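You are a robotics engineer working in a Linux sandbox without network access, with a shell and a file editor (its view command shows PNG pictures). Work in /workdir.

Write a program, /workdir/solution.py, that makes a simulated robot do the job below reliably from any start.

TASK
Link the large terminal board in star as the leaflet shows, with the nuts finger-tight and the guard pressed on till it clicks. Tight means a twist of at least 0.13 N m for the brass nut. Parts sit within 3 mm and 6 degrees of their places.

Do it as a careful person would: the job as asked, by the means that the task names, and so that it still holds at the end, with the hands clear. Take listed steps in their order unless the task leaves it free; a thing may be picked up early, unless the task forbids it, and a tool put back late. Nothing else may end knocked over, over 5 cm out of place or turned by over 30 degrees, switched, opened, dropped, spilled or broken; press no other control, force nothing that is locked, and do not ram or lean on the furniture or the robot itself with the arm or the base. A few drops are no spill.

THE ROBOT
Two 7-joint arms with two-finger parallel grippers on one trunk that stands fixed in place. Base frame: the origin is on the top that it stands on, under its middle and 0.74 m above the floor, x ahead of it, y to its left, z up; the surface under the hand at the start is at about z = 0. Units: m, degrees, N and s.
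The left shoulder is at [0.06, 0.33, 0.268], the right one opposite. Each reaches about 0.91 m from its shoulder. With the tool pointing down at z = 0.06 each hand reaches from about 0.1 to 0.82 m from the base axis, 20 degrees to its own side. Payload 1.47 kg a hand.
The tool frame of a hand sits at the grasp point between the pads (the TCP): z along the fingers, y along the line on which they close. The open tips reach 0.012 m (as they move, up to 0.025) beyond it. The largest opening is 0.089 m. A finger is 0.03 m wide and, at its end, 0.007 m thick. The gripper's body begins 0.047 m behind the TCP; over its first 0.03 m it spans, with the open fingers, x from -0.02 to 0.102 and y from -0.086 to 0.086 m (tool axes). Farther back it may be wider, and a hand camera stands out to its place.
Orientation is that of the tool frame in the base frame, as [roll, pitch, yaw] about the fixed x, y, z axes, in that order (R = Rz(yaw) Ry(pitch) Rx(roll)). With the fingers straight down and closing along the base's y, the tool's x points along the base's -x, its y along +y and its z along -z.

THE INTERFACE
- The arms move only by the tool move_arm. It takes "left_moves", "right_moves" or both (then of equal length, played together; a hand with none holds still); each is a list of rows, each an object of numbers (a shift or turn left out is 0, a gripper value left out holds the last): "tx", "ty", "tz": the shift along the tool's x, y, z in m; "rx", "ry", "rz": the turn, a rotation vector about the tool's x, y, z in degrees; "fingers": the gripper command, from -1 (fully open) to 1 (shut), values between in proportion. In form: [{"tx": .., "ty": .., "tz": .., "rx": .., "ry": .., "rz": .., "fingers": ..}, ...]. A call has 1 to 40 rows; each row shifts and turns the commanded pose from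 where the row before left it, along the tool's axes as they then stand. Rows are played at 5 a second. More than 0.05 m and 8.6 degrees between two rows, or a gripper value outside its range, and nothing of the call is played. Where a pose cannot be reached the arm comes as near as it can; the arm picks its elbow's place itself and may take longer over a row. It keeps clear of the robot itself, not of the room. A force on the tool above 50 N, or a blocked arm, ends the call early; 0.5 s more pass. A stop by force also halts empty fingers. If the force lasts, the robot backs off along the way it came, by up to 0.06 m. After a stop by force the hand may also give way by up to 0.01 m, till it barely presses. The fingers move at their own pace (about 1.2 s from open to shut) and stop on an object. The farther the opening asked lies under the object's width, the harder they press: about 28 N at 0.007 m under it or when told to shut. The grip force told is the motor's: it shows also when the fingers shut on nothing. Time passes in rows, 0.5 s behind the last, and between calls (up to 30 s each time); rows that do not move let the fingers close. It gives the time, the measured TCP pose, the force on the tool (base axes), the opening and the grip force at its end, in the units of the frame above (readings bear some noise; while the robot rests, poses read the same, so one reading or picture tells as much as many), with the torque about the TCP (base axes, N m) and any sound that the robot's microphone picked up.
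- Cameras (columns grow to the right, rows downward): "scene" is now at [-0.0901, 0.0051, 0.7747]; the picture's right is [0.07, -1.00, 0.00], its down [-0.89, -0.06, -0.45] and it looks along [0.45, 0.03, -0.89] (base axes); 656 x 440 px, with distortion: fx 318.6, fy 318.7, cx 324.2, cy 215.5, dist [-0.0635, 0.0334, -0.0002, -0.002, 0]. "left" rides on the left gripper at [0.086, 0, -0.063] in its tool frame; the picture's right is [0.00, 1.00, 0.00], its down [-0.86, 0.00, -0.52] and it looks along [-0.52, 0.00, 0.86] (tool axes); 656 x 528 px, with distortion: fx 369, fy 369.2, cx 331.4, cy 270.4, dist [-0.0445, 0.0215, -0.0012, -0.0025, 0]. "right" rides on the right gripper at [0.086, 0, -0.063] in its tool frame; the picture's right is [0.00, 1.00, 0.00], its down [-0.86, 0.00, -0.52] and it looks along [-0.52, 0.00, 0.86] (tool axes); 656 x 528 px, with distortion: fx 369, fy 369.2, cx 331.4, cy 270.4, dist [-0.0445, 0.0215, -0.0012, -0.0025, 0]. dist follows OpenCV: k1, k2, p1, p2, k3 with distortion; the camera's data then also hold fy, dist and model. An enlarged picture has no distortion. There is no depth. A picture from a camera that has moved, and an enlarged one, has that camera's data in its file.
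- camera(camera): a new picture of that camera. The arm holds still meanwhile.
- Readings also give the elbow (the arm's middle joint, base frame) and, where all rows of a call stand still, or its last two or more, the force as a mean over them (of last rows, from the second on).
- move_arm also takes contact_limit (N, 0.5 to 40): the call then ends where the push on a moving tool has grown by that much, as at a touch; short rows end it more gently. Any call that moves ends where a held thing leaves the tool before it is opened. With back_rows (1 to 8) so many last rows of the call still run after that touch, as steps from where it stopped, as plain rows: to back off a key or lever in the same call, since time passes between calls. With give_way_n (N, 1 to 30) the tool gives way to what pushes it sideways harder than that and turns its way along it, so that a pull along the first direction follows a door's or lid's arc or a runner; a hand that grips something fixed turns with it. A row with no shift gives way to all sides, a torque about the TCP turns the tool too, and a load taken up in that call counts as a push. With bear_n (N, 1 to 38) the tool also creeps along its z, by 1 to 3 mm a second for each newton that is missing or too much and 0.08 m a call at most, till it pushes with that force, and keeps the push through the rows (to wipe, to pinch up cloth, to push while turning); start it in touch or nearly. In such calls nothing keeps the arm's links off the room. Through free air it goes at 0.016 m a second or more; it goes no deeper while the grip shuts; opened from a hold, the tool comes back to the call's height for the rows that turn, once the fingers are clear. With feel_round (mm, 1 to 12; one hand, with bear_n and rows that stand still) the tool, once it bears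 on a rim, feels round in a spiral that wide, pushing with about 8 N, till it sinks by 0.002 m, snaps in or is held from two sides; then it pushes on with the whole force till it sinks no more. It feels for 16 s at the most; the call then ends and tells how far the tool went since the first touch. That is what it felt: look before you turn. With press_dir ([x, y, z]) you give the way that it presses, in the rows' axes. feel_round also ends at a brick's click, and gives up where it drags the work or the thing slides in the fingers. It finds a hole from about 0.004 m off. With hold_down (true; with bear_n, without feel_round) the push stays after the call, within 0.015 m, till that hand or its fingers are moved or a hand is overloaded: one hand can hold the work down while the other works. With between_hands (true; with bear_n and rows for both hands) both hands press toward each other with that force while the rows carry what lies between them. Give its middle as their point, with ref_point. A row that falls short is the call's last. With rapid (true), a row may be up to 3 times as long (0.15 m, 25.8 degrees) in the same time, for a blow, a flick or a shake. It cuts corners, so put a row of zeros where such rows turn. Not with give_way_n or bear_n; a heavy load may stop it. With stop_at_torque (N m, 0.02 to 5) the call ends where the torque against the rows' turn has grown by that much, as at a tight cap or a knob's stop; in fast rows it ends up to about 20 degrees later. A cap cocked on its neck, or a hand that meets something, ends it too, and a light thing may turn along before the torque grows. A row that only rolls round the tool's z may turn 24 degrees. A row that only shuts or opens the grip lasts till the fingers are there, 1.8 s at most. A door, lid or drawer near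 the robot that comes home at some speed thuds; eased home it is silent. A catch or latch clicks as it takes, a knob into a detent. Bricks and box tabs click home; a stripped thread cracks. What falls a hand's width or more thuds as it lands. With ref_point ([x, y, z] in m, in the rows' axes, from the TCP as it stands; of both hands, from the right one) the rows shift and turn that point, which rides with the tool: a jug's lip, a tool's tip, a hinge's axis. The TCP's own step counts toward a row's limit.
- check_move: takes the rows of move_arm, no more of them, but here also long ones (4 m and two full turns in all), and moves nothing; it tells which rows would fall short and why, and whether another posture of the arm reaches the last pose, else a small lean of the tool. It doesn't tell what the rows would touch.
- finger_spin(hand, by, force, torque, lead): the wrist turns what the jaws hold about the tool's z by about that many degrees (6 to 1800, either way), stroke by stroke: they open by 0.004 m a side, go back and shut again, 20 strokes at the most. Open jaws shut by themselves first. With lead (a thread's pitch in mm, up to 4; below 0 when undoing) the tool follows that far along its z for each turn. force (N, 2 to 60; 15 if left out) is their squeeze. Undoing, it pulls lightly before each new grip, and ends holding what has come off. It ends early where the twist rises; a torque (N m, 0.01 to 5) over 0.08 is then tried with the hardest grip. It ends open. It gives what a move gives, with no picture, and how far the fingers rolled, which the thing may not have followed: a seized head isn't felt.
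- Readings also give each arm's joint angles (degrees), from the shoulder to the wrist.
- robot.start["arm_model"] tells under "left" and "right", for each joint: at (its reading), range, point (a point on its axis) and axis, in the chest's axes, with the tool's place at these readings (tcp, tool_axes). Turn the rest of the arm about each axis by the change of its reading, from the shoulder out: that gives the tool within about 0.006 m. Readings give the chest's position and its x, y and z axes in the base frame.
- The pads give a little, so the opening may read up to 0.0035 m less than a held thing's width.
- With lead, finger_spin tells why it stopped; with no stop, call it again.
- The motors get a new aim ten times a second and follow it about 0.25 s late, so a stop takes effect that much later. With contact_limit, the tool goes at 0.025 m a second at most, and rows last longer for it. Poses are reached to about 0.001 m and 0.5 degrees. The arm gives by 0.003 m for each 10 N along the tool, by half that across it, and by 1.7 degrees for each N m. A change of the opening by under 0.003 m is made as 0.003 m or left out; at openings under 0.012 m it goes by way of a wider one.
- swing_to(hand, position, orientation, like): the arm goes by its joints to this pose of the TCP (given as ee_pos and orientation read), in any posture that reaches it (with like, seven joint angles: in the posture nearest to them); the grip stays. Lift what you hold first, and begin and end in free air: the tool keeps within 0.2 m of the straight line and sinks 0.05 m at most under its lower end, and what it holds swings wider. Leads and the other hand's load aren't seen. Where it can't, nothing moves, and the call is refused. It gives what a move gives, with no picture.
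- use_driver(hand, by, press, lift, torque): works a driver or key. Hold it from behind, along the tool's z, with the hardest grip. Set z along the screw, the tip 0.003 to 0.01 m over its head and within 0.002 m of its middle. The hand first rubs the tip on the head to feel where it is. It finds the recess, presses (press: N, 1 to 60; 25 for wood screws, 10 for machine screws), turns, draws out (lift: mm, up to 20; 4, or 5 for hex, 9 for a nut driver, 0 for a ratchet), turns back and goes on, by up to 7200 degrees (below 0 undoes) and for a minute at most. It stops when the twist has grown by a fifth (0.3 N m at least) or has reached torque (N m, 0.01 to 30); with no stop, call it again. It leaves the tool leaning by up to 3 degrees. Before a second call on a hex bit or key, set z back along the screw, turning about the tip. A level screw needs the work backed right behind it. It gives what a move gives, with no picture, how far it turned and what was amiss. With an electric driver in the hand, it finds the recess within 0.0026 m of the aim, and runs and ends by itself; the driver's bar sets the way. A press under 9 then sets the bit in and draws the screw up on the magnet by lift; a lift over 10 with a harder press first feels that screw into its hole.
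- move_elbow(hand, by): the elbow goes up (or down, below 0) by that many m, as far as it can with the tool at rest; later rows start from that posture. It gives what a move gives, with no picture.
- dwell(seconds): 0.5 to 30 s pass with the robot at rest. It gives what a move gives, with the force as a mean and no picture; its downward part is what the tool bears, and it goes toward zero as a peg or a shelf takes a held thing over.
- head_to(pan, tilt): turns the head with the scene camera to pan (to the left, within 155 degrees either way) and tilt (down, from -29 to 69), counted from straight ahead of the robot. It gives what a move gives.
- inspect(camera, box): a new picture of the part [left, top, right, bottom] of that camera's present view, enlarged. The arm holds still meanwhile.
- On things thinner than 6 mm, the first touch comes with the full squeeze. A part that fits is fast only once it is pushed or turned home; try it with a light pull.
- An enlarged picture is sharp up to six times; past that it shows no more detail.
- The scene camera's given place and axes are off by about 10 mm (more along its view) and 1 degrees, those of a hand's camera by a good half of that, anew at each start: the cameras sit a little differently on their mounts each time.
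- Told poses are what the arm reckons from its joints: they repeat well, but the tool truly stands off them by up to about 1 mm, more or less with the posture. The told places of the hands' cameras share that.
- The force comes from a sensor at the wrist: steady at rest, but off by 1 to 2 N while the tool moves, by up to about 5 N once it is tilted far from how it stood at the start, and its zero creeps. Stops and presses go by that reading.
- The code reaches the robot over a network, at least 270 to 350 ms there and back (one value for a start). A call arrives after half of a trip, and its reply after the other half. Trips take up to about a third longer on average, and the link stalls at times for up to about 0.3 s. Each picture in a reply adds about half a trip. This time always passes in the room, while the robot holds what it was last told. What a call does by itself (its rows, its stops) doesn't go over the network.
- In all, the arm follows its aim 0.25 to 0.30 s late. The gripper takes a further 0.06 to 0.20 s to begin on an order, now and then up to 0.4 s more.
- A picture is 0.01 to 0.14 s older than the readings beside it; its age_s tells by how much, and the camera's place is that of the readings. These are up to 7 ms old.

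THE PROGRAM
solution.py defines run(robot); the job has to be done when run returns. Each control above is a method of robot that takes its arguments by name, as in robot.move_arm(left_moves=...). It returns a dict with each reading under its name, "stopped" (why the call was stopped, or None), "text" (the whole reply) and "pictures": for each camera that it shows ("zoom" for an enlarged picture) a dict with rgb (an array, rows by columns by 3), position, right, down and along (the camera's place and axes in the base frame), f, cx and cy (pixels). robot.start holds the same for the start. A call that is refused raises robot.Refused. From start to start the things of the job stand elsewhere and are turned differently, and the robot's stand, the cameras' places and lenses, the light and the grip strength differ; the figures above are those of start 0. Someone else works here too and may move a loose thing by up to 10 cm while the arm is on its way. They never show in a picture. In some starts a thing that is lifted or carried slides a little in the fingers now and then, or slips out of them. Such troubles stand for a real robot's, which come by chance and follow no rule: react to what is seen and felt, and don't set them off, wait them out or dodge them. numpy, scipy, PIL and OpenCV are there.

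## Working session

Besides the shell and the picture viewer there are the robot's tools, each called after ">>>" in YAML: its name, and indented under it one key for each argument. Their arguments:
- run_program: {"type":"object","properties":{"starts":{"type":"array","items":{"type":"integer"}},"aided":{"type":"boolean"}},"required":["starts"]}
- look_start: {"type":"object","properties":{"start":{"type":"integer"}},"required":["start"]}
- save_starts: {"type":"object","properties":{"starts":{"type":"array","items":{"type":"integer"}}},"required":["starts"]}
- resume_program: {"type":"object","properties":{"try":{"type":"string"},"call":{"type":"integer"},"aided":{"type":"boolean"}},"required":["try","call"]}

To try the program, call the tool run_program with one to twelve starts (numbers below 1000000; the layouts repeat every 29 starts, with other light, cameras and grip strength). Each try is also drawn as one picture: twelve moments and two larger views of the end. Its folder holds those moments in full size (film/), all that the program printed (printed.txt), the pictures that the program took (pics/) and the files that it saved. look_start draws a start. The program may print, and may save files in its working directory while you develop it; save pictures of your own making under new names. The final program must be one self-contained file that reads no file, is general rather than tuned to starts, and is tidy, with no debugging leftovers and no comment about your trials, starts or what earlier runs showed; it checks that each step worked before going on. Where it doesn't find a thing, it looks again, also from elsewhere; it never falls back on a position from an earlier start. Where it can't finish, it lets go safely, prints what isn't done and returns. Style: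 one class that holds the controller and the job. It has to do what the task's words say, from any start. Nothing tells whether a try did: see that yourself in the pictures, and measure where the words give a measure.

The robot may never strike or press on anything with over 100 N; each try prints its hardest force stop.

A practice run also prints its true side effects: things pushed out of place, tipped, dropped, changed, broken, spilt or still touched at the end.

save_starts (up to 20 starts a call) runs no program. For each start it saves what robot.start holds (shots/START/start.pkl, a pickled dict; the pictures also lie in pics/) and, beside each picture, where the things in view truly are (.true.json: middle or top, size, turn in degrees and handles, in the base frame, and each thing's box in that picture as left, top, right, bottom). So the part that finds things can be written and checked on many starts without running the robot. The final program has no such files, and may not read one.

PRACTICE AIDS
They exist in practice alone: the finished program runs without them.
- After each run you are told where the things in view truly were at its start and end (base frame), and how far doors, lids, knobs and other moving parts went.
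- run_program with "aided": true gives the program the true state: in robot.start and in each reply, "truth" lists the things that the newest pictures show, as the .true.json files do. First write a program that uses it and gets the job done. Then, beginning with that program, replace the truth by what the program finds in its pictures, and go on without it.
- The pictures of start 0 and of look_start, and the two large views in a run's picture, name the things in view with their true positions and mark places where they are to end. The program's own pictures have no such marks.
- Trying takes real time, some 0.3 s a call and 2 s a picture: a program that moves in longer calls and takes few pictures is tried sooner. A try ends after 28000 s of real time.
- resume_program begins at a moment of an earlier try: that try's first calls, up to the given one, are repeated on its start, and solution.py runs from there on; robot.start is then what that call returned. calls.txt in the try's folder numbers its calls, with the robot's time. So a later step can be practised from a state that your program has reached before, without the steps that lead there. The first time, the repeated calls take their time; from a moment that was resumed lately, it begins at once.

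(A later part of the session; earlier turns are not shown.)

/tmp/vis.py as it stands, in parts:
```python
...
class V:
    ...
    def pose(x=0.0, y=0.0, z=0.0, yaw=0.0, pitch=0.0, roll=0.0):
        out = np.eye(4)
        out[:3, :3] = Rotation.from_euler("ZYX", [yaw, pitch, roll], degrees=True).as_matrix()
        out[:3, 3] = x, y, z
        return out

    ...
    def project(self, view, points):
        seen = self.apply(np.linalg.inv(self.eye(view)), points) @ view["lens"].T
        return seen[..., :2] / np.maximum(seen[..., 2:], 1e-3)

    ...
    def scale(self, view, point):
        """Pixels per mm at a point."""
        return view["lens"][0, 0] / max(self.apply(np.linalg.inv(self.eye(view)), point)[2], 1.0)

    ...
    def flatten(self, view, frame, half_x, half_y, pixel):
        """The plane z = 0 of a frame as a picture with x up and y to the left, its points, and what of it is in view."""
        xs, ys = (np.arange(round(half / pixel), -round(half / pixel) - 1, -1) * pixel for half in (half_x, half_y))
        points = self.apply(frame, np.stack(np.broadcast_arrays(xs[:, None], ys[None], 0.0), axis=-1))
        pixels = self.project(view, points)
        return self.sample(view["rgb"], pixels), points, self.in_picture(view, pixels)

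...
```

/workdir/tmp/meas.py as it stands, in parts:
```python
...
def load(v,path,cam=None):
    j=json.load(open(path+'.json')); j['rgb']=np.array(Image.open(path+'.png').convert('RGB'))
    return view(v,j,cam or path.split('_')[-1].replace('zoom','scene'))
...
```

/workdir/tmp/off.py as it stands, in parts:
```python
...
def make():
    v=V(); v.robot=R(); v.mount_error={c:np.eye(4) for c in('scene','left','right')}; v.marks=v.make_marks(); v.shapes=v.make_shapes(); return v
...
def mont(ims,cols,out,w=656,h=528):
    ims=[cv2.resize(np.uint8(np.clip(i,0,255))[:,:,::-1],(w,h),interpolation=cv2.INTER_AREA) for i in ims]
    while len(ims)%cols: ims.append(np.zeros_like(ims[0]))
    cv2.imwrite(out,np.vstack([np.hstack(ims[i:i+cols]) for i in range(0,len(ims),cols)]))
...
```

>>> run_program:
  starts: [58,59,61,62,63,65,66,68,69,72,75,77]
  aided: true

```text
start 58: the program ran to its end; ended at 449 s after 225 calls; force stops 0; side effects: none; picture: runs/015_start58/film.png
truly, at the start (base frame, m): star link middle [0.34, 0.21, 0.018], turned 0.0 degrees; phase barrier middle [0.295, -0.202, 0.03], turned -90.0 degrees; phase barrier middle [0.295, -0.258, 0.03], turned -90.0 degrees; brass nut middle [0.169, 0.073, 0.005], turned -92.0 degrees; brass nut middle [0.417, 0.145, 0.005], turned 162.0 degrees; brass nut middle [0.293, 0.428, 0.005], turned 112.0 degrees; finger guard middle [0.42, -0.245, 0.016], turned 51.0 degrees; leaflet middle [0.633, -0.106, 0.133], turned -97.0 degrees
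truly, at the end (base frame, m): star link middle [0.339, 0.212, 0.018], turned 0.0 degrees; phase barrier middle [0.312, -0.157, 0.002], turned 18.0 degrees; phase barrier middle [0.291, -0.254, 0.033], turned -90.0 degrees; brass nut middle [0.169, 0.073, 0.005], turned -92.0 degrees; brass nut middle [0.384, 0.082, 0.021], turned 65.0 degrees; brass nut middle [0.298, 0.39, 0.005], turned 107.0 degrees; finger guard middle [0.489, -0.1, 0.016], turned 65.0 degrees; leaflet middle [0.633, -0.106, 0.133], turned -97.0 degrees
lin [-21. 211.  18.] 0; nut [-191.   72.    5.] 0; nut [24. 81. 21.] 0; nut [-61. 389.   5.] 0; bar [ -49. -158.    2.] 90; bar [ -70. -255.   33.] 68; gua [ 129. -101.   16.] 180; t 448.1 calls 225 ['thud', 'thud', 'thud']

start 59: the program ran to its end; ended at 877 s after 478 calls; force stops 0; side effects: none; picture: runs/015_start59/film.png
truly, at the start (base frame, m): star link middle [0.34, 0.21, 0.018], turned 0.0 degrees; phase barrier middle [0.295, -0.202, 0.03], turned -90.0 degrees; phase barrier middle [0.295, -0.258, 0.03], turned -90.0 degrees; brass nut middle [0.328, 0.378, 0.005], turned -171.0 degrees; brass nut middle [0.154, 0.057, 0.005], turned 142.0 degrees; brass nut middle [0.489, 0.15, 0.005], turned -111.0 degrees; finger guard middle [0.219, -0.117, 0.016], turned -82.0 degrees; leaflet middle [0.686, -0.025, 0.133], turned -100.0 degrees
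truly, at the end (base frame, m): star link middle [0.34, 0.211, 0.018], turned -8.0 degrees; phase barrier middle [0.295, -0.199, 0.03], turned -90.0 degrees; phase barrier middle [0.302, -0.228, 0.015], turned -90.0 degrees; brass nut middle [0.278, 0.258, 0.009], turned 60.0 degrees; brass nut middle [0.144, 0.069, 0.005], turned 151.0 degrees; brass nut middle [0.489, 0.15, 0.005], turned -110.0 degrees; finger guard middle [0.219, -0.117, 0.016], turned -82.0 degrees; leaflet middle [0.686, -0.025, 0.133], turned -100.0 degrees
lin [-19. 212.  18.] 0; nut [-81. 259.   9.] 90; nut [-215.   70.    5.] 0; nut [130. 151.   5.] 0; bar [ -65. -198.   30.] 10; bar [ -58. -227.   15.] 73; gua [-141. -116.   16.] 0; t 876.5 calls 478 ['thud', 'thud']

start 61: the program ran to its end; ended at 367 s after 186 calls; force stops 0; side effects: none; picture: runs/015_start61/film.png
truly, at the start (base frame, m): star link middle [0.29, 0.11, 0.018], turned 0.0 degrees; phase barrier middle [0.245, -0.302, 0.03], turned -90.0 degrees; phase barrier middle [0.245, -0.358, 0.03], turned -90.0 degrees; brass nut middle [0.265, 0.196, 0.005], turned 107.0 degrees; brass nut middle [0.341, 0.301, 0.005], turned 31.0 degrees; brass nut middle [0.214, 0.162, 0.005], turned 124.0 degrees; finger guard middle [0.225, -0.445, 0.016], turned -13.0 degrees; leaflet middle [0.568, -0.02, 0.133], turned -73.0 degrees
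truly, at the end (base frame, m): star link middle [0.289, 0.108, 0.018], turned -4.0 degrees; phase barrier middle [0.246, -0.291, 0.03], turned -91.0 degrees; phase barrier middle [0.125, -0.227, 0.02], turned -113.0 degrees; brass nut middle [0.267, 0.193, 0.005], turned 106.0 degrees; brass nut middle [0.34, 0.227, 0.005], turned 26.0 degrees; brass nut middle [0.201, 0.159, 0.005], turned 127.0 degrees; finger guard middle [0.257, -0.604, 0.016], turned 5.0 degrees
lin [-21. 207.  18.] 0; nut [-42. 292.   5.] 0; nut [ 31. 326.   5.] 0; nut [-108.  258.    5.] 0; bar [ -64. -192.   30.] 0; bar [-185. -128.   20.] 90; gua [ -53. -505.   16.] 180; t 365.9 calls 186 ['thud', 'thud', 'thud', 'thud']

start 62: the program ran to its end; ended at 464 s after 244 calls; force stops 0; side effects: none; picture: runs/015_start62/film.png
truly, at the start (base frame, m): star link middle [0.34, 0.11, 0.018], turned 0.0 degrees; phase barrier middle [0.295, -0.302, 0.03], turned -90.0 degrees; phase barrier middle [0.295, -0.358, 0.03], turned -90.0 degrees; brass nut middle [0.371, 0.182, 0.005], turned 174.0 degrees; brass nut middle [0.241, -0.031, 0.005], turned -27.0 degrees; brass nut middle [0.489, -0.022, 0.005], turned -68.0 degrees; finger guard middle [0.393, -0.305, 0.016], turned 55.0 degrees; leaflet middle [0.667, -0.051, 0.133], turned -92.0 degrees
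truly, at the end (base frame, m): star link middle [0.427, 0.1, 0.005], turned 56.0 degrees; phase barrier middle [0.313, -0.162, 0.038], turned -135.0 degrees; phase barrier middle [0.184, -0.252, 0.002], turned -117.0 degrees; brass nut middle [0.375, 0.066, 0.005], turned 151.0 degrees; brass nut middle [0.323, -0.24, 0.009], turned 176.0 degrees; brass nut middle [0.496, -0.024, 0.005], turned -63.0 degrees; finger guard middle [0.379, -0.265, 0.021], turned 27.0 degrees; leaflet middle [0.667, -0.051, 0.133], turned -92.0 degrees
lin [ 67. 199.   5.] 17; nut [ 15. 165.   5.] 0; bar [-47. -63.  38.] 90; bar [-176. -153.    2.] 90; nut [ -37. -141.    9.] 90; nut [136.  75.   5.] 0; gua [  19. -166.   21.] 25; t 463.7 calls 244 ['thud', 'thud', 'thud']

start 63: the program ran to its end; ended at 426 s after 220 calls; force stops 0; side effects: none; picture: runs/015_start63/film.png
truly, at the start (base frame, m): star link middle [0.34, 0.21, 0.018], turned 0.0 degrees; phase barrier middle [0.295, -0.202, 0.03], turned -90.0 degrees; phase barrier middle [0.295, -0.258, 0.03], turned -90.0 degrees; brass nut middle [0.228, 0.2, 0.005], turned 95.0 degrees; brass nut middle [0.278, 0.306, 0.005], turned -11.0 degrees; brass nut middle [0.185, 0.109, 0.005], turned 152.0 degrees; finger guard middle [0.133, -0.112, 0.016], turned 174.0 degrees; leaflet middle [0.675, -0.022, 0.133], turned -107.0 degrees
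truly, at the end (base frame, m): star link middle [0.35, 0.152, 0.002], turned 21.0 degrees; phase barrier middle [0.31, -0.118, 0.034], turned -90.0 degrees; phase barrier middle [0.295, -0.257, 0.03], turned -91.0 degrees; brass nut middle [0.247, 0.269, 0.009], turned 17.0 degrees; brass nut middle [0.301, 0.224, 0.011], turned -18.0 degrees; brass nut middle [0.184, 0.112, 0.005], turned 153.0 degrees; finger guard middle [0.116, -0.054, 0.015], turned 4.0 degrees
lin [-10. 152.   2.] 0; nut [-113.  268.    9.] 90; nut [-59. 223.  11.] 0; nut [-175.  111.    5.] 0; bar [ -49. -119.   34.] 0; bar [ -63. -258.   30.] 0; gua [-243.  -55.   15.] 90; t 425.4 calls 220 ['thud', 'thud', 'thud']

start 65: the program ran to its end; ended at 416 s after 205 calls; force stops 0; side effects: none; picture: runs/015_start65/film.png
truly, at the start (base frame, m): star link middle [0.34, 0.16, 0.018], turned 0.0 degrees; phase barrier middle [0.295, -0.252, 0.03], turned -90.0 degrees; phase barrier middle [0.295, -0.308, 0.03], turned -90.0 degrees; brass nut middle [0.365, 0.326, 0.005], turned -147.0 degrees; brass nut middle [0.412, 0.383, 0.005], turned 9.0 degrees; brass nut middle [0.332, 0.103, 0.005], turned -103.0 degrees; finger guard middle [0.322, -0.386, 0.016], turned 153.0 degrees; leaflet middle [0.621, 0.065, 0.133], turned -79.0 degrees
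truly, at the end (base frame, m): star link middle [0.362, 0.033, 0.022], turned 0.0 degrees; phase barrier middle [0.305, -0.204, 0.002], turned 15.0 degrees; phase barrier middle [0.217, -0.305, 0.024], turned -91.0 degrees; brass nut middle [0.342, 0.239, 0.005], turned -151.0 degrees; brass nut middle [0.41, 0.321, 0.005], turned 7.0 degrees; brass nut middle [0.327, 0.105, 0.009], turned -147.0 degrees; finger guard middle [0.348, -0.24, 0.016], turned -99.0 degrees
lin [ 3. 83. 22.] 27; nut [-17. 289.   5.] 0; nut [ 52. 371.   5.] 0; nut [-32. 155.   9.] 90; bar [ -55. -154.    2.] 90; bar [-143. -255.   24.] 180; gua [ -12. -190.   16.] 0; t 415.6 calls 205 ['thud', 'thud', 'thud', 'thud', 'thud']

start 66: the program ran to its end; ended at 902 s after 511 calls; force stops 0; side effects: none; picture: runs/015_start66/film.png
truly, at the start (base frame, m): star link middle [0.34, 0.162, 0.018], turned 1.0 degrees; phase barrier middle [0.295, -0.252, 0.03], turned -90.0 degrees; phase barrier middle [0.295, -0.308, 0.03], turned -90.0 degrees; brass nut middle [0.233, 0.039, 0.005], turned 88.0 degrees; brass nut middle [0.344, 0.287, 0.005], turned -90.0 degrees; brass nut middle [0.202, -0.038, 0.005], turned 117.0 degrees; finger guard middle [0.176, -0.279, 0.016], turned -175.0 degrees; leaflet middle [0.699, -0.029, 0.133], turned -90.0 degrees
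truly, at the end (base frame, m): star link middle [0.364, 0.036, 0.027], turned -2.0 degrees; phase barrier middle [0.303, -0.281, 0.008], turned 28.0 degrees; phase barrier middle [0.294, -0.311, 0.03], turned -90.0 degrees; brass nut middle [0.231, -0.029, 0.009], turned -163.0 degrees; brass nut middle [0.388, 0.29, 0.005], turned 144.0 degrees; brass nut middle [0.202, -0.038, 0.005], turned 117.0 degrees; finger guard middle [0.287, -0.281, 0.025], turned -171.0 degrees
lin [ 4. 86. 27.] 70; nut [ 27. 340.   5.] 180; bar [ -55. -231.    8.] 90; bar [ -64. -261.   30.] 10; nut [-128.   20.    9.] 90; nut [-157.   11.    5.] 0; gua [ -71. -231.   25.] 90; t 901.1 calls 511 ['thud']

start 68: the program ran to its end; ended at 490 s after 265 calls; force stops 0; side effects: none; picture: runs/015_start68/film.png
truly, at the start (base frame, m): star link middle [0.29, 0.21, 0.018], turned 0.0 degrees; phase barrier middle [0.245, -0.202, 0.03], turned -90.0 degrees; phase barrier middle [0.245, -0.258, 0.03], turned -90.0 degrees; brass nut middle [0.385, 0.193, 0.005], turned -134.0 degrees; brass nut middle [0.203, 0.234, 0.005], turned 72.0 degrees; brass nut middle [0.317, 0.158, 0.005], turned -78.0 degrees; finger guard middle [0.131, -0.021, 0.016], turned -146.0 degrees; leaflet middle [0.546, 0.137, 0.133], turned -89.0 degrees
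truly, at the end (base frame, m): star link middle [0.323, 0.148, 0.01], turned 17.0 degrees; phase barrier middle [0.245, -0.201, 0.03], turned -90.0 degrees; phase barrier middle [0.262, -0.147, 0.007], turned -90.0 degrees; brass nut middle [0.372, 0.141, 0.009], turned -110.0 degrees; brass nut middle [0.287, 0.156, 0.009], turned -163.0 degrees; brass nut middle [0.317, 0.158, 0.005], turned -78.0 degrees; finger guard middle [0.135, -0.023, 0.016], turned -65.0 degrees; leaflet middle [0.546, 0.137, 0.133], turned -89.0 degrees
lin [ 13. 147.  10.] 156; nut [ 62. 140.   9.] 90; nut [-23. 155.   9.] 90; nut [  7. 157.   5.] 0; bar [ -64. -202.   30.] 0; bar [ -47. -148.    7.] 78; gua [-175.  -24.   16.] 180; t 489.3 calls 265 ['thud', 'thud', 'thud', 'thud']

start 69: the program ran to its end; ended at 452 s after 247 calls; force stops 0; side effects: none; picture: runs/015_start69/film.png
truly, at the start (base frame, m): star link middle [0.29, 0.16, 0.018], turned 0.0 degrees; phase barrier middle [0.245, -0.252, 0.03], turned -90.0 degrees; phase barrier middle [0.245, -0.308, 0.03], turned -90.0 degrees; brass nut middle [0.139, -0.015, 0.005], turned -87.0 degrees; brass nut middle [0.14, 0.108, 0.005], turned -10.0 degrees; brass nut middle [0.348, 0.343, 0.005], turned 104.0 degrees; finger guard middle [0.446, -0.043, 0.016], turned -76.0 degrees; leaflet middle [0.661, -0.063, 0.133], turned -97.0 degrees
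truly, at the end (base frame, m): star link middle [0.302, 0.031, 0.027], turned 0.0 degrees; phase barrier middle [0.245, -0.253, 0.032], turned -90.0 degrees; phase barrier middle [0.246, -0.283, 0.015], turned -90.0 degrees; brass nut middle [0.01, -0.059, 0.009], turned -8.0 degrees; brass nut middle [0.054, 0.184, 0.005], turned -2.0 degrees; brass nut middle [0.314, 0.203, 0.009], turned 133.0 degrees; finger guard middle [0.535, -0.012, 0.016], turned -86.0 degrees
lin [-6. 81. 27.] 90; nut [  6. 253.   9.] 90; bar [ -65. -203.   32.] 71; bar [ -64. -233.   15.] 73; nut [-299.   -8.    9.] 90; nut [-254.  235.    5.] 180; gua [226.  37.  16.] 0; t 442.7 calls 247 ['thud', 'thud', 'thud']

start 72: the program ran to its end; ended at 452 s after 232 calls; force stops 0; side effects: none; picture: runs/015_start72/film.png
truly, at the start (base frame, m): star link middle [0.34, 0.26, 0.018], turned 0.0 degrees; phase barrier middle [0.295, -0.152, 0.03], turned -90.0 degrees; phase barrier middle [0.295, -0.208, 0.03], turned -90.0 degrees; brass nut middle [0.495, 0.41, 0.005], turned 31.0 degrees; brass nut middle [0.464, 0.187, 0.005], turned -36.0 degrees; brass nut middle [0.334, 0.399, 0.005], turned 9.0 degrees; finger guard middle [0.53, 0.005, 0.016], turned 19.0 degrees; leaflet middle [0.722, 0.017, 0.133], turned -92.0 degrees
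truly, at the end (base frame, m): star link middle [0.357, 0.129, 0.026], turned 0.0 degrees; phase barrier middle [0.294, -0.152, 0.03], turned -91.0 degrees; phase barrier middle [0.311, -0.09, 0.008], turned -90.0 degrees; brass nut middle [0.512, 0.393, 0.005], turned 30.0 degrees; brass nut middle [0.423, 0.119, 0.025], turned -54.0 degrees; brass nut middle [0.38, 0.348, 0.005], turned -9.0 degrees; finger guard middle [0.551, -0.01, 0.015], turned 79.0 degrees; leaflet middle [0.722, 0.017, 0.133], turned -92.0 degrees
lin [-4. 79. 26.] 61; nut [151. 342.   5.] 180; nut [62. 68. 25.] 90; nut [ 19. 297.   5.] 0; bar [ -67. -202.   30.] 0; bar [ -50. -140.    8.] 76; gua [190. -61.  15.] 90; t 450.9 calls 232 ['thud', 'thud', 'thud']

start 75: the program ran to its end; ended at 511 s after 276 calls; force stops 0; side effects: none; picture: runs/015_start75/film.png
truly, at the start (base frame, m): star link middle [0.34, 0.26, 0.018], turned 0.0 degrees; phase barrier middle [0.295, -0.152, 0.03], turned -90.0 degrees; phase barrier middle [0.295, -0.208, 0.03], turned -90.0 degrees; brass nut middle [0.183, 0.055, 0.005], turned -43.0 degrees; brass nut middle [0.252, 0.249, 0.005], turned -70.0 degrees; brass nut middle [0.388, 0.323, 0.005], turned 96.0 degrees; finger guard middle [0.41, -0.152, 0.016], turned 45.0 degrees; leaflet middle [0.595, -0.061, 0.133], turned -90.0 degrees
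truly, at the end (base frame, m): star link middle [0.345, 0.144, 0.044], turned -69.0 degrees; phase barrier middle [0.296, -0.125, 0.012], turned 90.0 degrees; phase barrier middle [0.294, -0.208, 0.03], turned -90.0 degrees; brass nut middle [0.233, 0.046, 0.005], turned -36.0 degrees; brass nut middle [0.29, 0.241, 0.011], turned -94.0 degrees; brass nut middle [0.473, 0.162, 0.009], turned 122.0 degrees; finger guard middle [0.477, -0.091, 0.016], turned 94.0 degrees; leaflet middle [0.596, -0.061, 0.133], turned -90.0 degrees
lin [-15.  95.  44.] 23; nut [-127.   -3.    5.] 0; nut [-70. 192.  11.] 0; nut [113. 113.   9.] 90; bar [ -64. -174.   12.] 114; bar [ -66. -257.   30.] 0; gua [ 117. -141.   16.] 180; t 509.9 calls 276 ['thud', 'thud', 'thud']

start 77: the program ran to its end; ended at 418 s after 205 calls; force stops 0; side effects: none; picture: runs/015_start77/film.png
truly, at the start (base frame, m): star link middle [0.34, 0.21, 0.018], turned 0.0 degrees; phase barrier middle [0.295, -0.202, 0.03], turned -90.0 degrees; phase barrier middle [0.295, -0.258, 0.03], turned -90.0 degrees; brass nut middle [0.437, 0.18, 0.005], turned 36.0 degrees; brass nut middle [0.45, 0.279, 0.005], turned -75.0 degrees; brass nut middle [0.228, 0.036, 0.005], turned -96.0 degrees; finger guard middle [0.104, -0.053, 0.016], turned 64.0 degrees; leaflet middle [0.679, -0.094, 0.133], turned -83.0 degrees
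truly, at the end (base frame, m): star link middle [0.358, 0.048, 0.046], turned -51.0 degrees; phase barrier middle [0.306, -0.146, 0.007], turned -89.0 degrees; phase barrier middle [0.353, -0.171, 0.002], turned 31.0 degrees; brass nut middle [0.452, 0.194, 0.005], turned 33.0 degrees; brass nut middle [0.422, 0.142, 0.005], turned -104.0 degrees; brass nut middle [0.214, -0.02, 0.005], turned -165.0 degrees; finger guard middle [0.057, -0.032, 0.016], turned 62.0 degrees
lin [-1. 49. 46.] 128; nut [ 93. 195.   5.] 0; nut [ 63. 143.   5.] 0; bar [ -53. -145.    7.] 77; bar [  -6. -170.    2.] 90; nut [-145.  -19.    5.] 0; gua [-302.  -31.   16.] 180; t 417.3 calls 205 ['thud', 'thud', 'thud', 'thud']
```

```bash
cd /workdir && cat > tmp/drops.py <<'EOF'
exec(open('/workdir/tmp/off.py').read())
import glob
def unpack(p): return dict(camera=p['camera'],lens=p['lens'],told=p['told'],rgb=cv2.imdecode(p['png'],1).astype(np.float32))
def cases(v,kinds=None,pat='015_*'):
    for f in sorted(glob.glob(f'/workdir/runs/{pat}/drops.pkl')):
        d=pickle.load(open(f,'rb')); v.mount_error=d['mount']; v.board=d['board']; v.furniture=d['furniture']; v.stands=d['stands']
        for p in d['parts']:
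            if p['views'] and (not kinds or p['kind'] in kinds):
                yield f.split('/')[3][9:],d,p,np.array(p['truth']['centre'])*1000,[unpack(x) for x in p['views']]
def crop(v,vw,c,r,n=200):
    uv=v.project(vw,c); k=n/2/(r*v.scale(vw,c)); M=np.array([[k,0,n/2-k*uv[0]],[0,k,n/2-k*uv[1]]])
    return cv2.warpAffine(vw['rgb'],M,(n,n),flags=cv2.INTER_CUBIC).clip(0,255).astype(np.uint8),M
EOF
cat > tmp/a.py <<'EOF'
exec(open('/workdir/tmp/drops.py').read())
v=make(); ims=[]
for name,d,p,c,views in cases(v,('guard','link')):
    if p['kind']=='link' and c[2]<20 or len(ims)>=10*6: continue
    if p['kind']=='guard' and name in('58','61','77','62'): continue
    for vw in ([unpack(p['zoom'])]+views+views)[:5]:
        im,_=crop(v,vw,c,75); cv2.putText(im,f"{name} {p['truth']['tilt']}",(3,14),0,.5,(255,255,0),1); ims.append(im)
mont(ims,10,'/workdir/tmp/m.png',190,190)
EOF
python3 tmp/a.py
```

```text
(no output)
```

View /workdir/tmp/m.png

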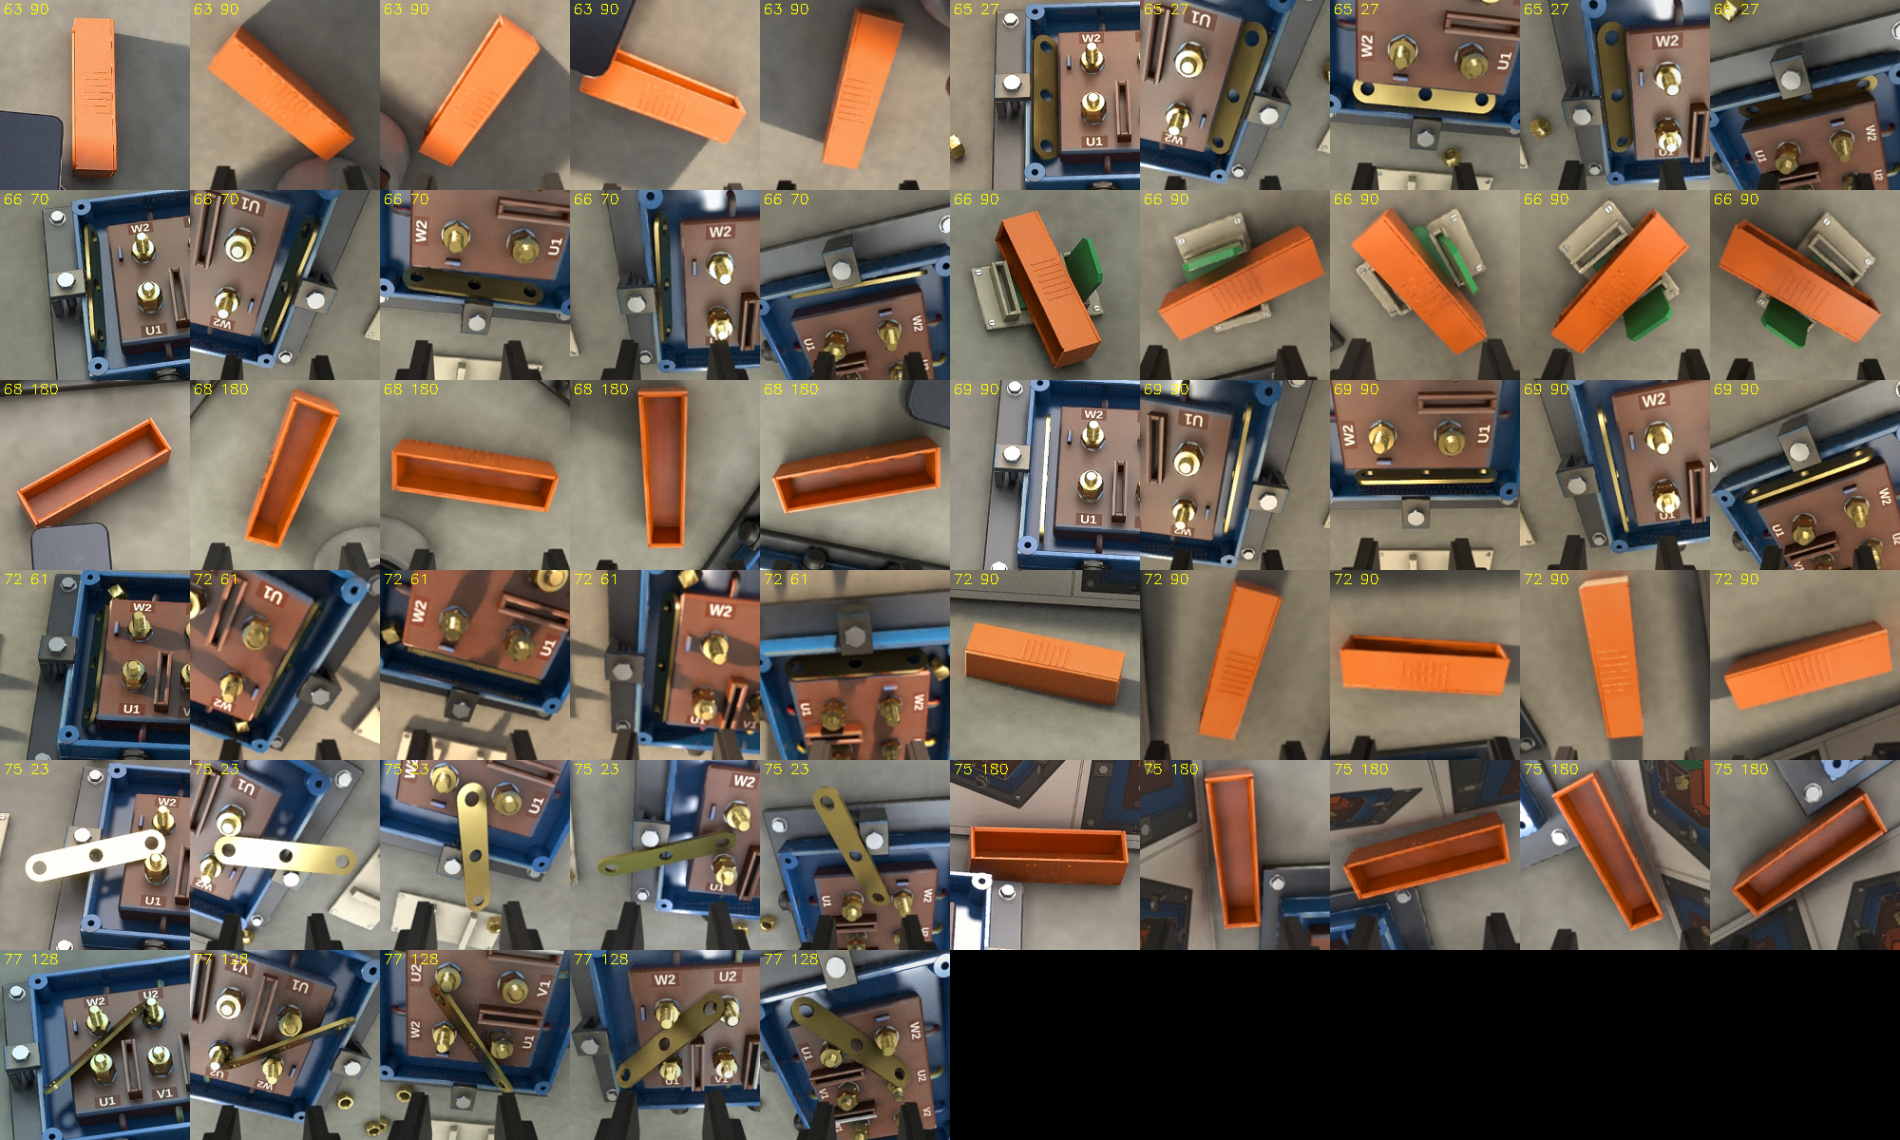

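```bash
cd /workdir && cat > tmp/a.py <<'EOF'
exec(open('/workdir/tmp/drops.py').read())
v=make(); ims=[]
for name,d,p,c,views in cases(v,('barrier','nut')):
    if len(ims)>=14*7: continue
    for vw in ([unpack(p['zoom'])]+views+views)[1:4:2]:
        im,_=crop(v,vw,c,45); cv2.putText(im,f"{name} {p['truth']['tilt']} z{c[2]:.0f}",(3,14),0,.6,(255,255,0),1); ims.append(im)
mont(ims,12,'/workdir/tmp/m.png',150,150)
# plate geometry
name,d,p,c,views=next(cases(v)); vw=unpack(d['ref']); ims=[]
for z in (10,):
    im,_,_=v.flatten(vw,v.board@v.pose(z=z),110,140,0.25); im=np.uint8(im).copy()
    for x in range(-100,101,10): cv2.line(im,(0,int(440-x*4)),(12 if x%50 else 30,int(440-x*4)),(255,0,0))
    cv2.rectangle(im,(560-125*4,440-90*4),(560+125*4,440+90*4),(255,0,255)); cv2.imwrite('/workdir/tmp/n.png',im[:,:,::-1])
EOF
python3 tmp/a.py
```

```text
(no output)
```

View /workdir/tmp/m.png

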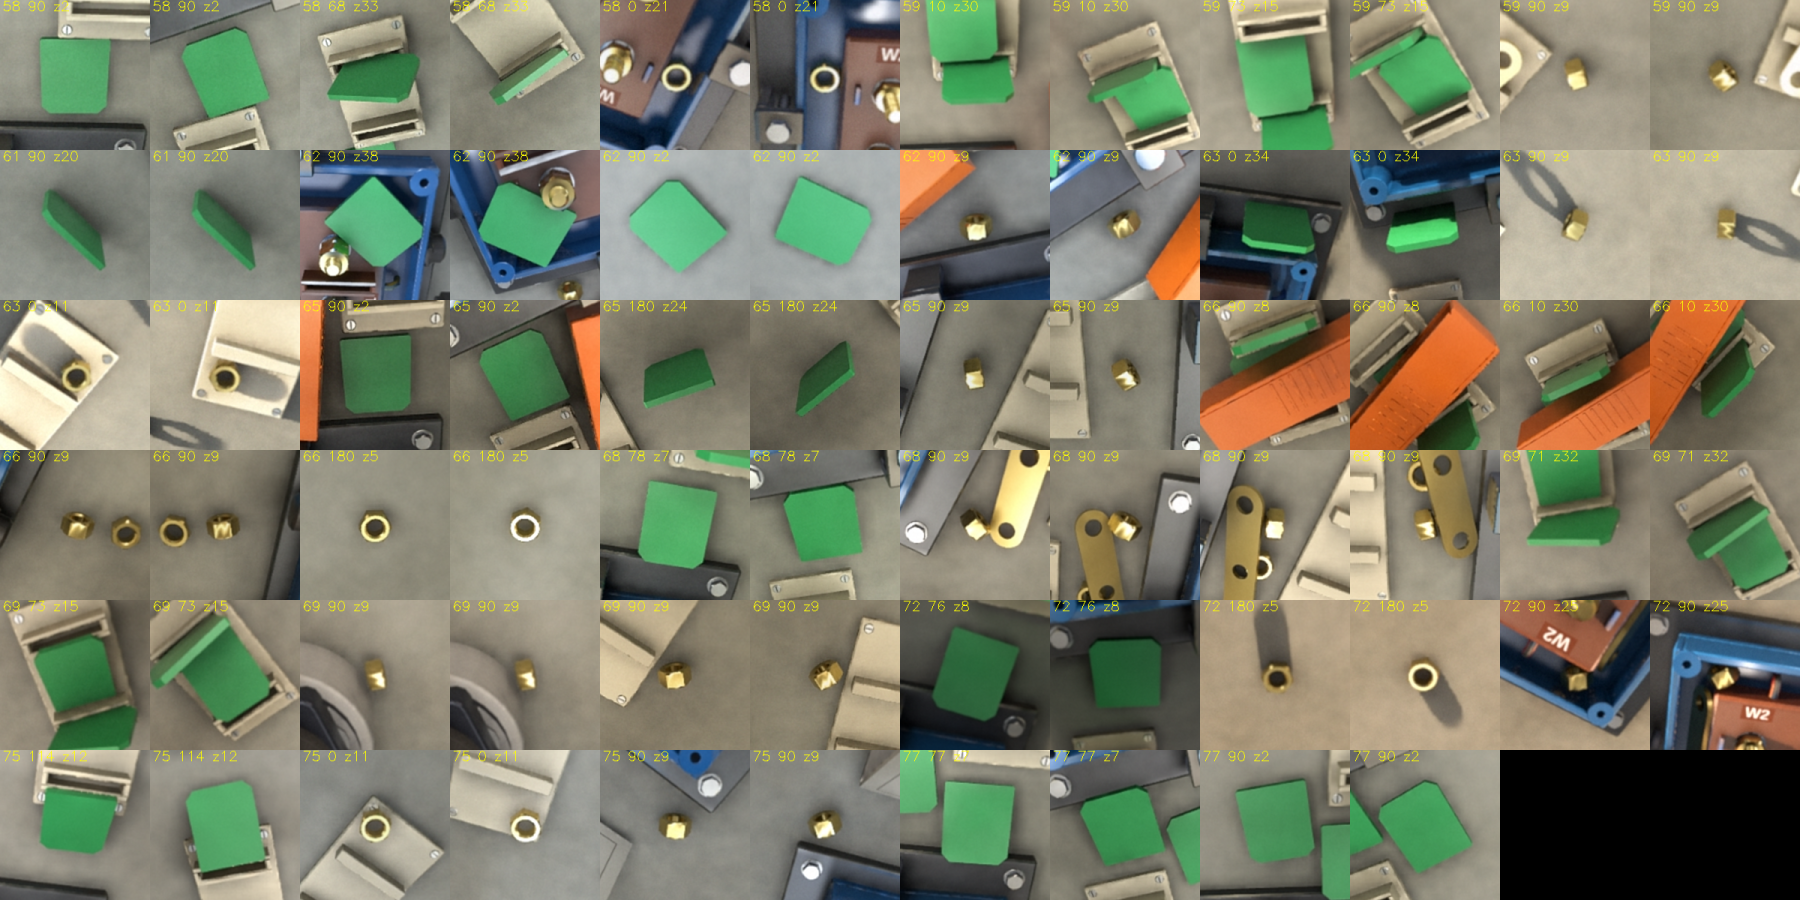

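View /workdir/tmp/n.png

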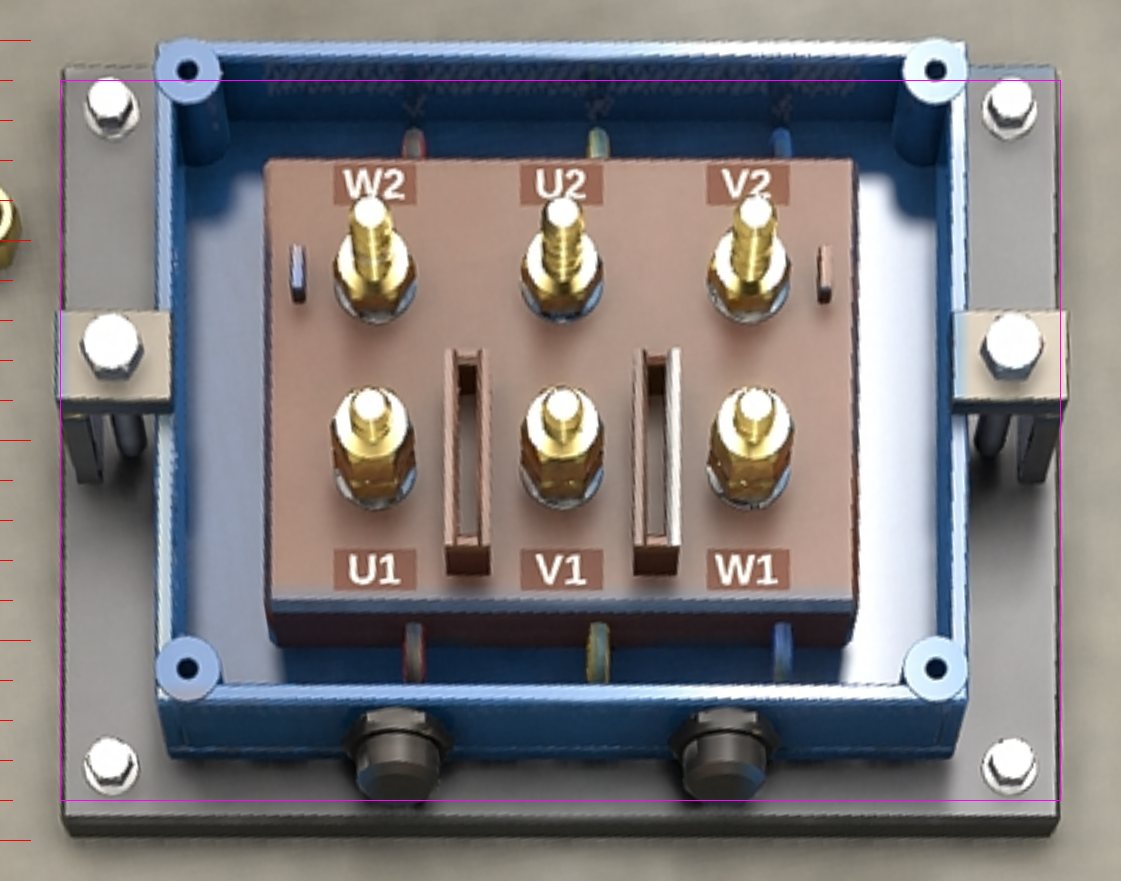

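```bash
cd /workdir && cp -r src src_v1 && cat tmp/t2.py && timeout 500 python3 tmp/t2.py 2>&1 | tail -15
```

```text
from off import *
ims=[];res={}
for s in [9,21,16,27,10,4]:
    v=make()
    D=pickle.load(open(f'/workdir/runs/011_start{s}/log.pkl','rb')); e=D['log'][0]; sv=view(v,e['pic'],'scene')
    v.board=b0=v.find_board(sv)
    for cam in('left','right'):
        vs=[view(v,e['pic'],cam) for e in D['log'] if e['tag']=='cal' and e['cam']==cam]; S=[];t=time.time()
        for i,vw in enumerate(vs):
            S.append((vw,*v.sight_marks(vw,v.board,30 if i==0 else 15))); n0=[len(x[1]) for x in S]
            v.adjust(S,(15,15,1e-3,3),(6,6,6,.8,.8,.8))
        S=[(vw,*v.sight_marks(vw,v.board,2)) for vw in vs]
        m=v.adjust(S,(15,15,1e-3,3),(6,6,6,.8,.8,.8))
        flip=len(v.sight_marks(vs[0],v.board@v.pose(yaw=180),30)[0])
        print(s,cam,n0,[len(x[1]) for x in S],flip,'miss %.2f'%m,v.coords(v.board)[[0,1,3]]-[*D['B'],0],v.coords(v.mount_error[cam]),'%.1fs'%(time.time()-t))
        bb=v.board
        for vw,P,uv in S:
            v.board=bb; v.adjust([(vw,P,uv)],(1,1,1,.3))
            for p,q in zip(P,uv):
                w=v.apply(np.linalg.inv(v.board),v.on_level(vw,q,p[2]+v.board[2,3])); e=v.apply(np.linalg.inv(v.board),v.eye(vw)[:3,3]); res.setdefault(tuple(p),[]).append([*(w-p)[:2],*((p-e)[:2]/(e-p)[2])])
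        v.board=bb
        for e in D['log']:
            if e['cam']!=cam or e['tag']=='cal': continue
            if e['tag']!='nutzoom':
                vw=view(v,e['pic'],cam); kind=KIND[e['tag']]; h=np.array(e['reading'][cam+'_ee_pos'])*1000
                tr=min([t for t in D['T'] if t['name']==e['tag']],key=lambda t:np.linalg.norm(np.array(t['centre'][:2])*1000-h[:2]))
                c=np.array(tr['centre'])*1000; t=time.time()
                sp=v.spot(vw,kind,[(v.board,b) for b in BOARD_SOLIDS]); pt=min(sp,key=lambda p:np.linalg.norm(p-c))
            else: vw=view(v,e['pic'],cam)
            q,pose=v.match(vw,kind,pt); k=v.coords(pose)
            print('   ',e['tag'],len(sp),'spot',(pt-c).round(),'q %.2f'%q,k[:3]-c,'%.1f'%v.wrap(k[3]-tr['yaw']-(90 if kind=='barrier' else 0),PARTS[kind]['period']),'%.1fs'%(time.time()-t))
            if e['tag']!='brass nut': ims.append(overlay(v,vw,kind,pose,txt=f'{s} {q:.2f}'))
for p,r in res.items():
    r=np.array(r); A=np.zeros((len(r),2,3));A[:,0,0]=1;A[:,1,1]=1;A[:,:,2]=r[:,2:]
    print(np.array(p),len(r),np.linalg.lstsq(A.reshape(-1,3),r[:,:2].ravel(),rcond=None)[0],r[:,:2].std(0))
mont(ims,8,'/workdir/tmp/a.png',240,240)
    nutzoom 9 spot [2. 4. 0.] q 0.92 [-1.39 -0.17  0.  ] 0.6 0.4s
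4 right [9, 9, 9, 9] [9, 9, 9, 9] 3 miss 0.15 [-0.34  0.69 -0.34] [-1.33 -3.92  1.05  0.26 -0.47  0.49] 0.3s
    phase barrier 2 spot [7. 0. 0.] q 0.89 [-0.27  0.8   0.  ] -0.3 0.2s
    phase barrier 2 spot [1. 0. 0.] q 0.86 [-0.24  0.97  0.  ] -0.5 0.2s
    finger guard 1 spot [-3. -3. -0.] q 0.81 [-1.1   0.26 -0.5 ] -0.5 0.2s
[46.1 45.  36.3] 47 [-0.03 -0.06 -0.03] [0.04 0.04]
[46.1  0.  36.3] 48 [ 0.04 -0.03  0.01] [0.04 0.04]
[ 46.1 -45.   36.3] 45 [-0.01  0.11  0.05] [0.06 0.05]
[-47.   45.   36.3] 48 [ 0.03  0.05 -0.05] [0.04 0.05]
[-47.    0.   36.3] 48 [-0.13 -0.03 -0.01] [0.06 0.05]
[-47.  -45.   36.3] 48 [-0.11  0.13  0.02] [0.07 0.06]
[72.  90.1 38.2] 30 [ 0.05 -0.07  0.06] [0.08 0.09]
[ 72.  -90.1  38.2] 28 [0.09 0.02 0.04] [0.18 0.13]
[-72.   90.1  38.2] 42 [ 0.04 -0.02 -0.04] [0.09 0.08]
[-72.  -90.1  38.2] 45 [ 0.01 -0.12 -0.08] [0.12 0.1 ]
```

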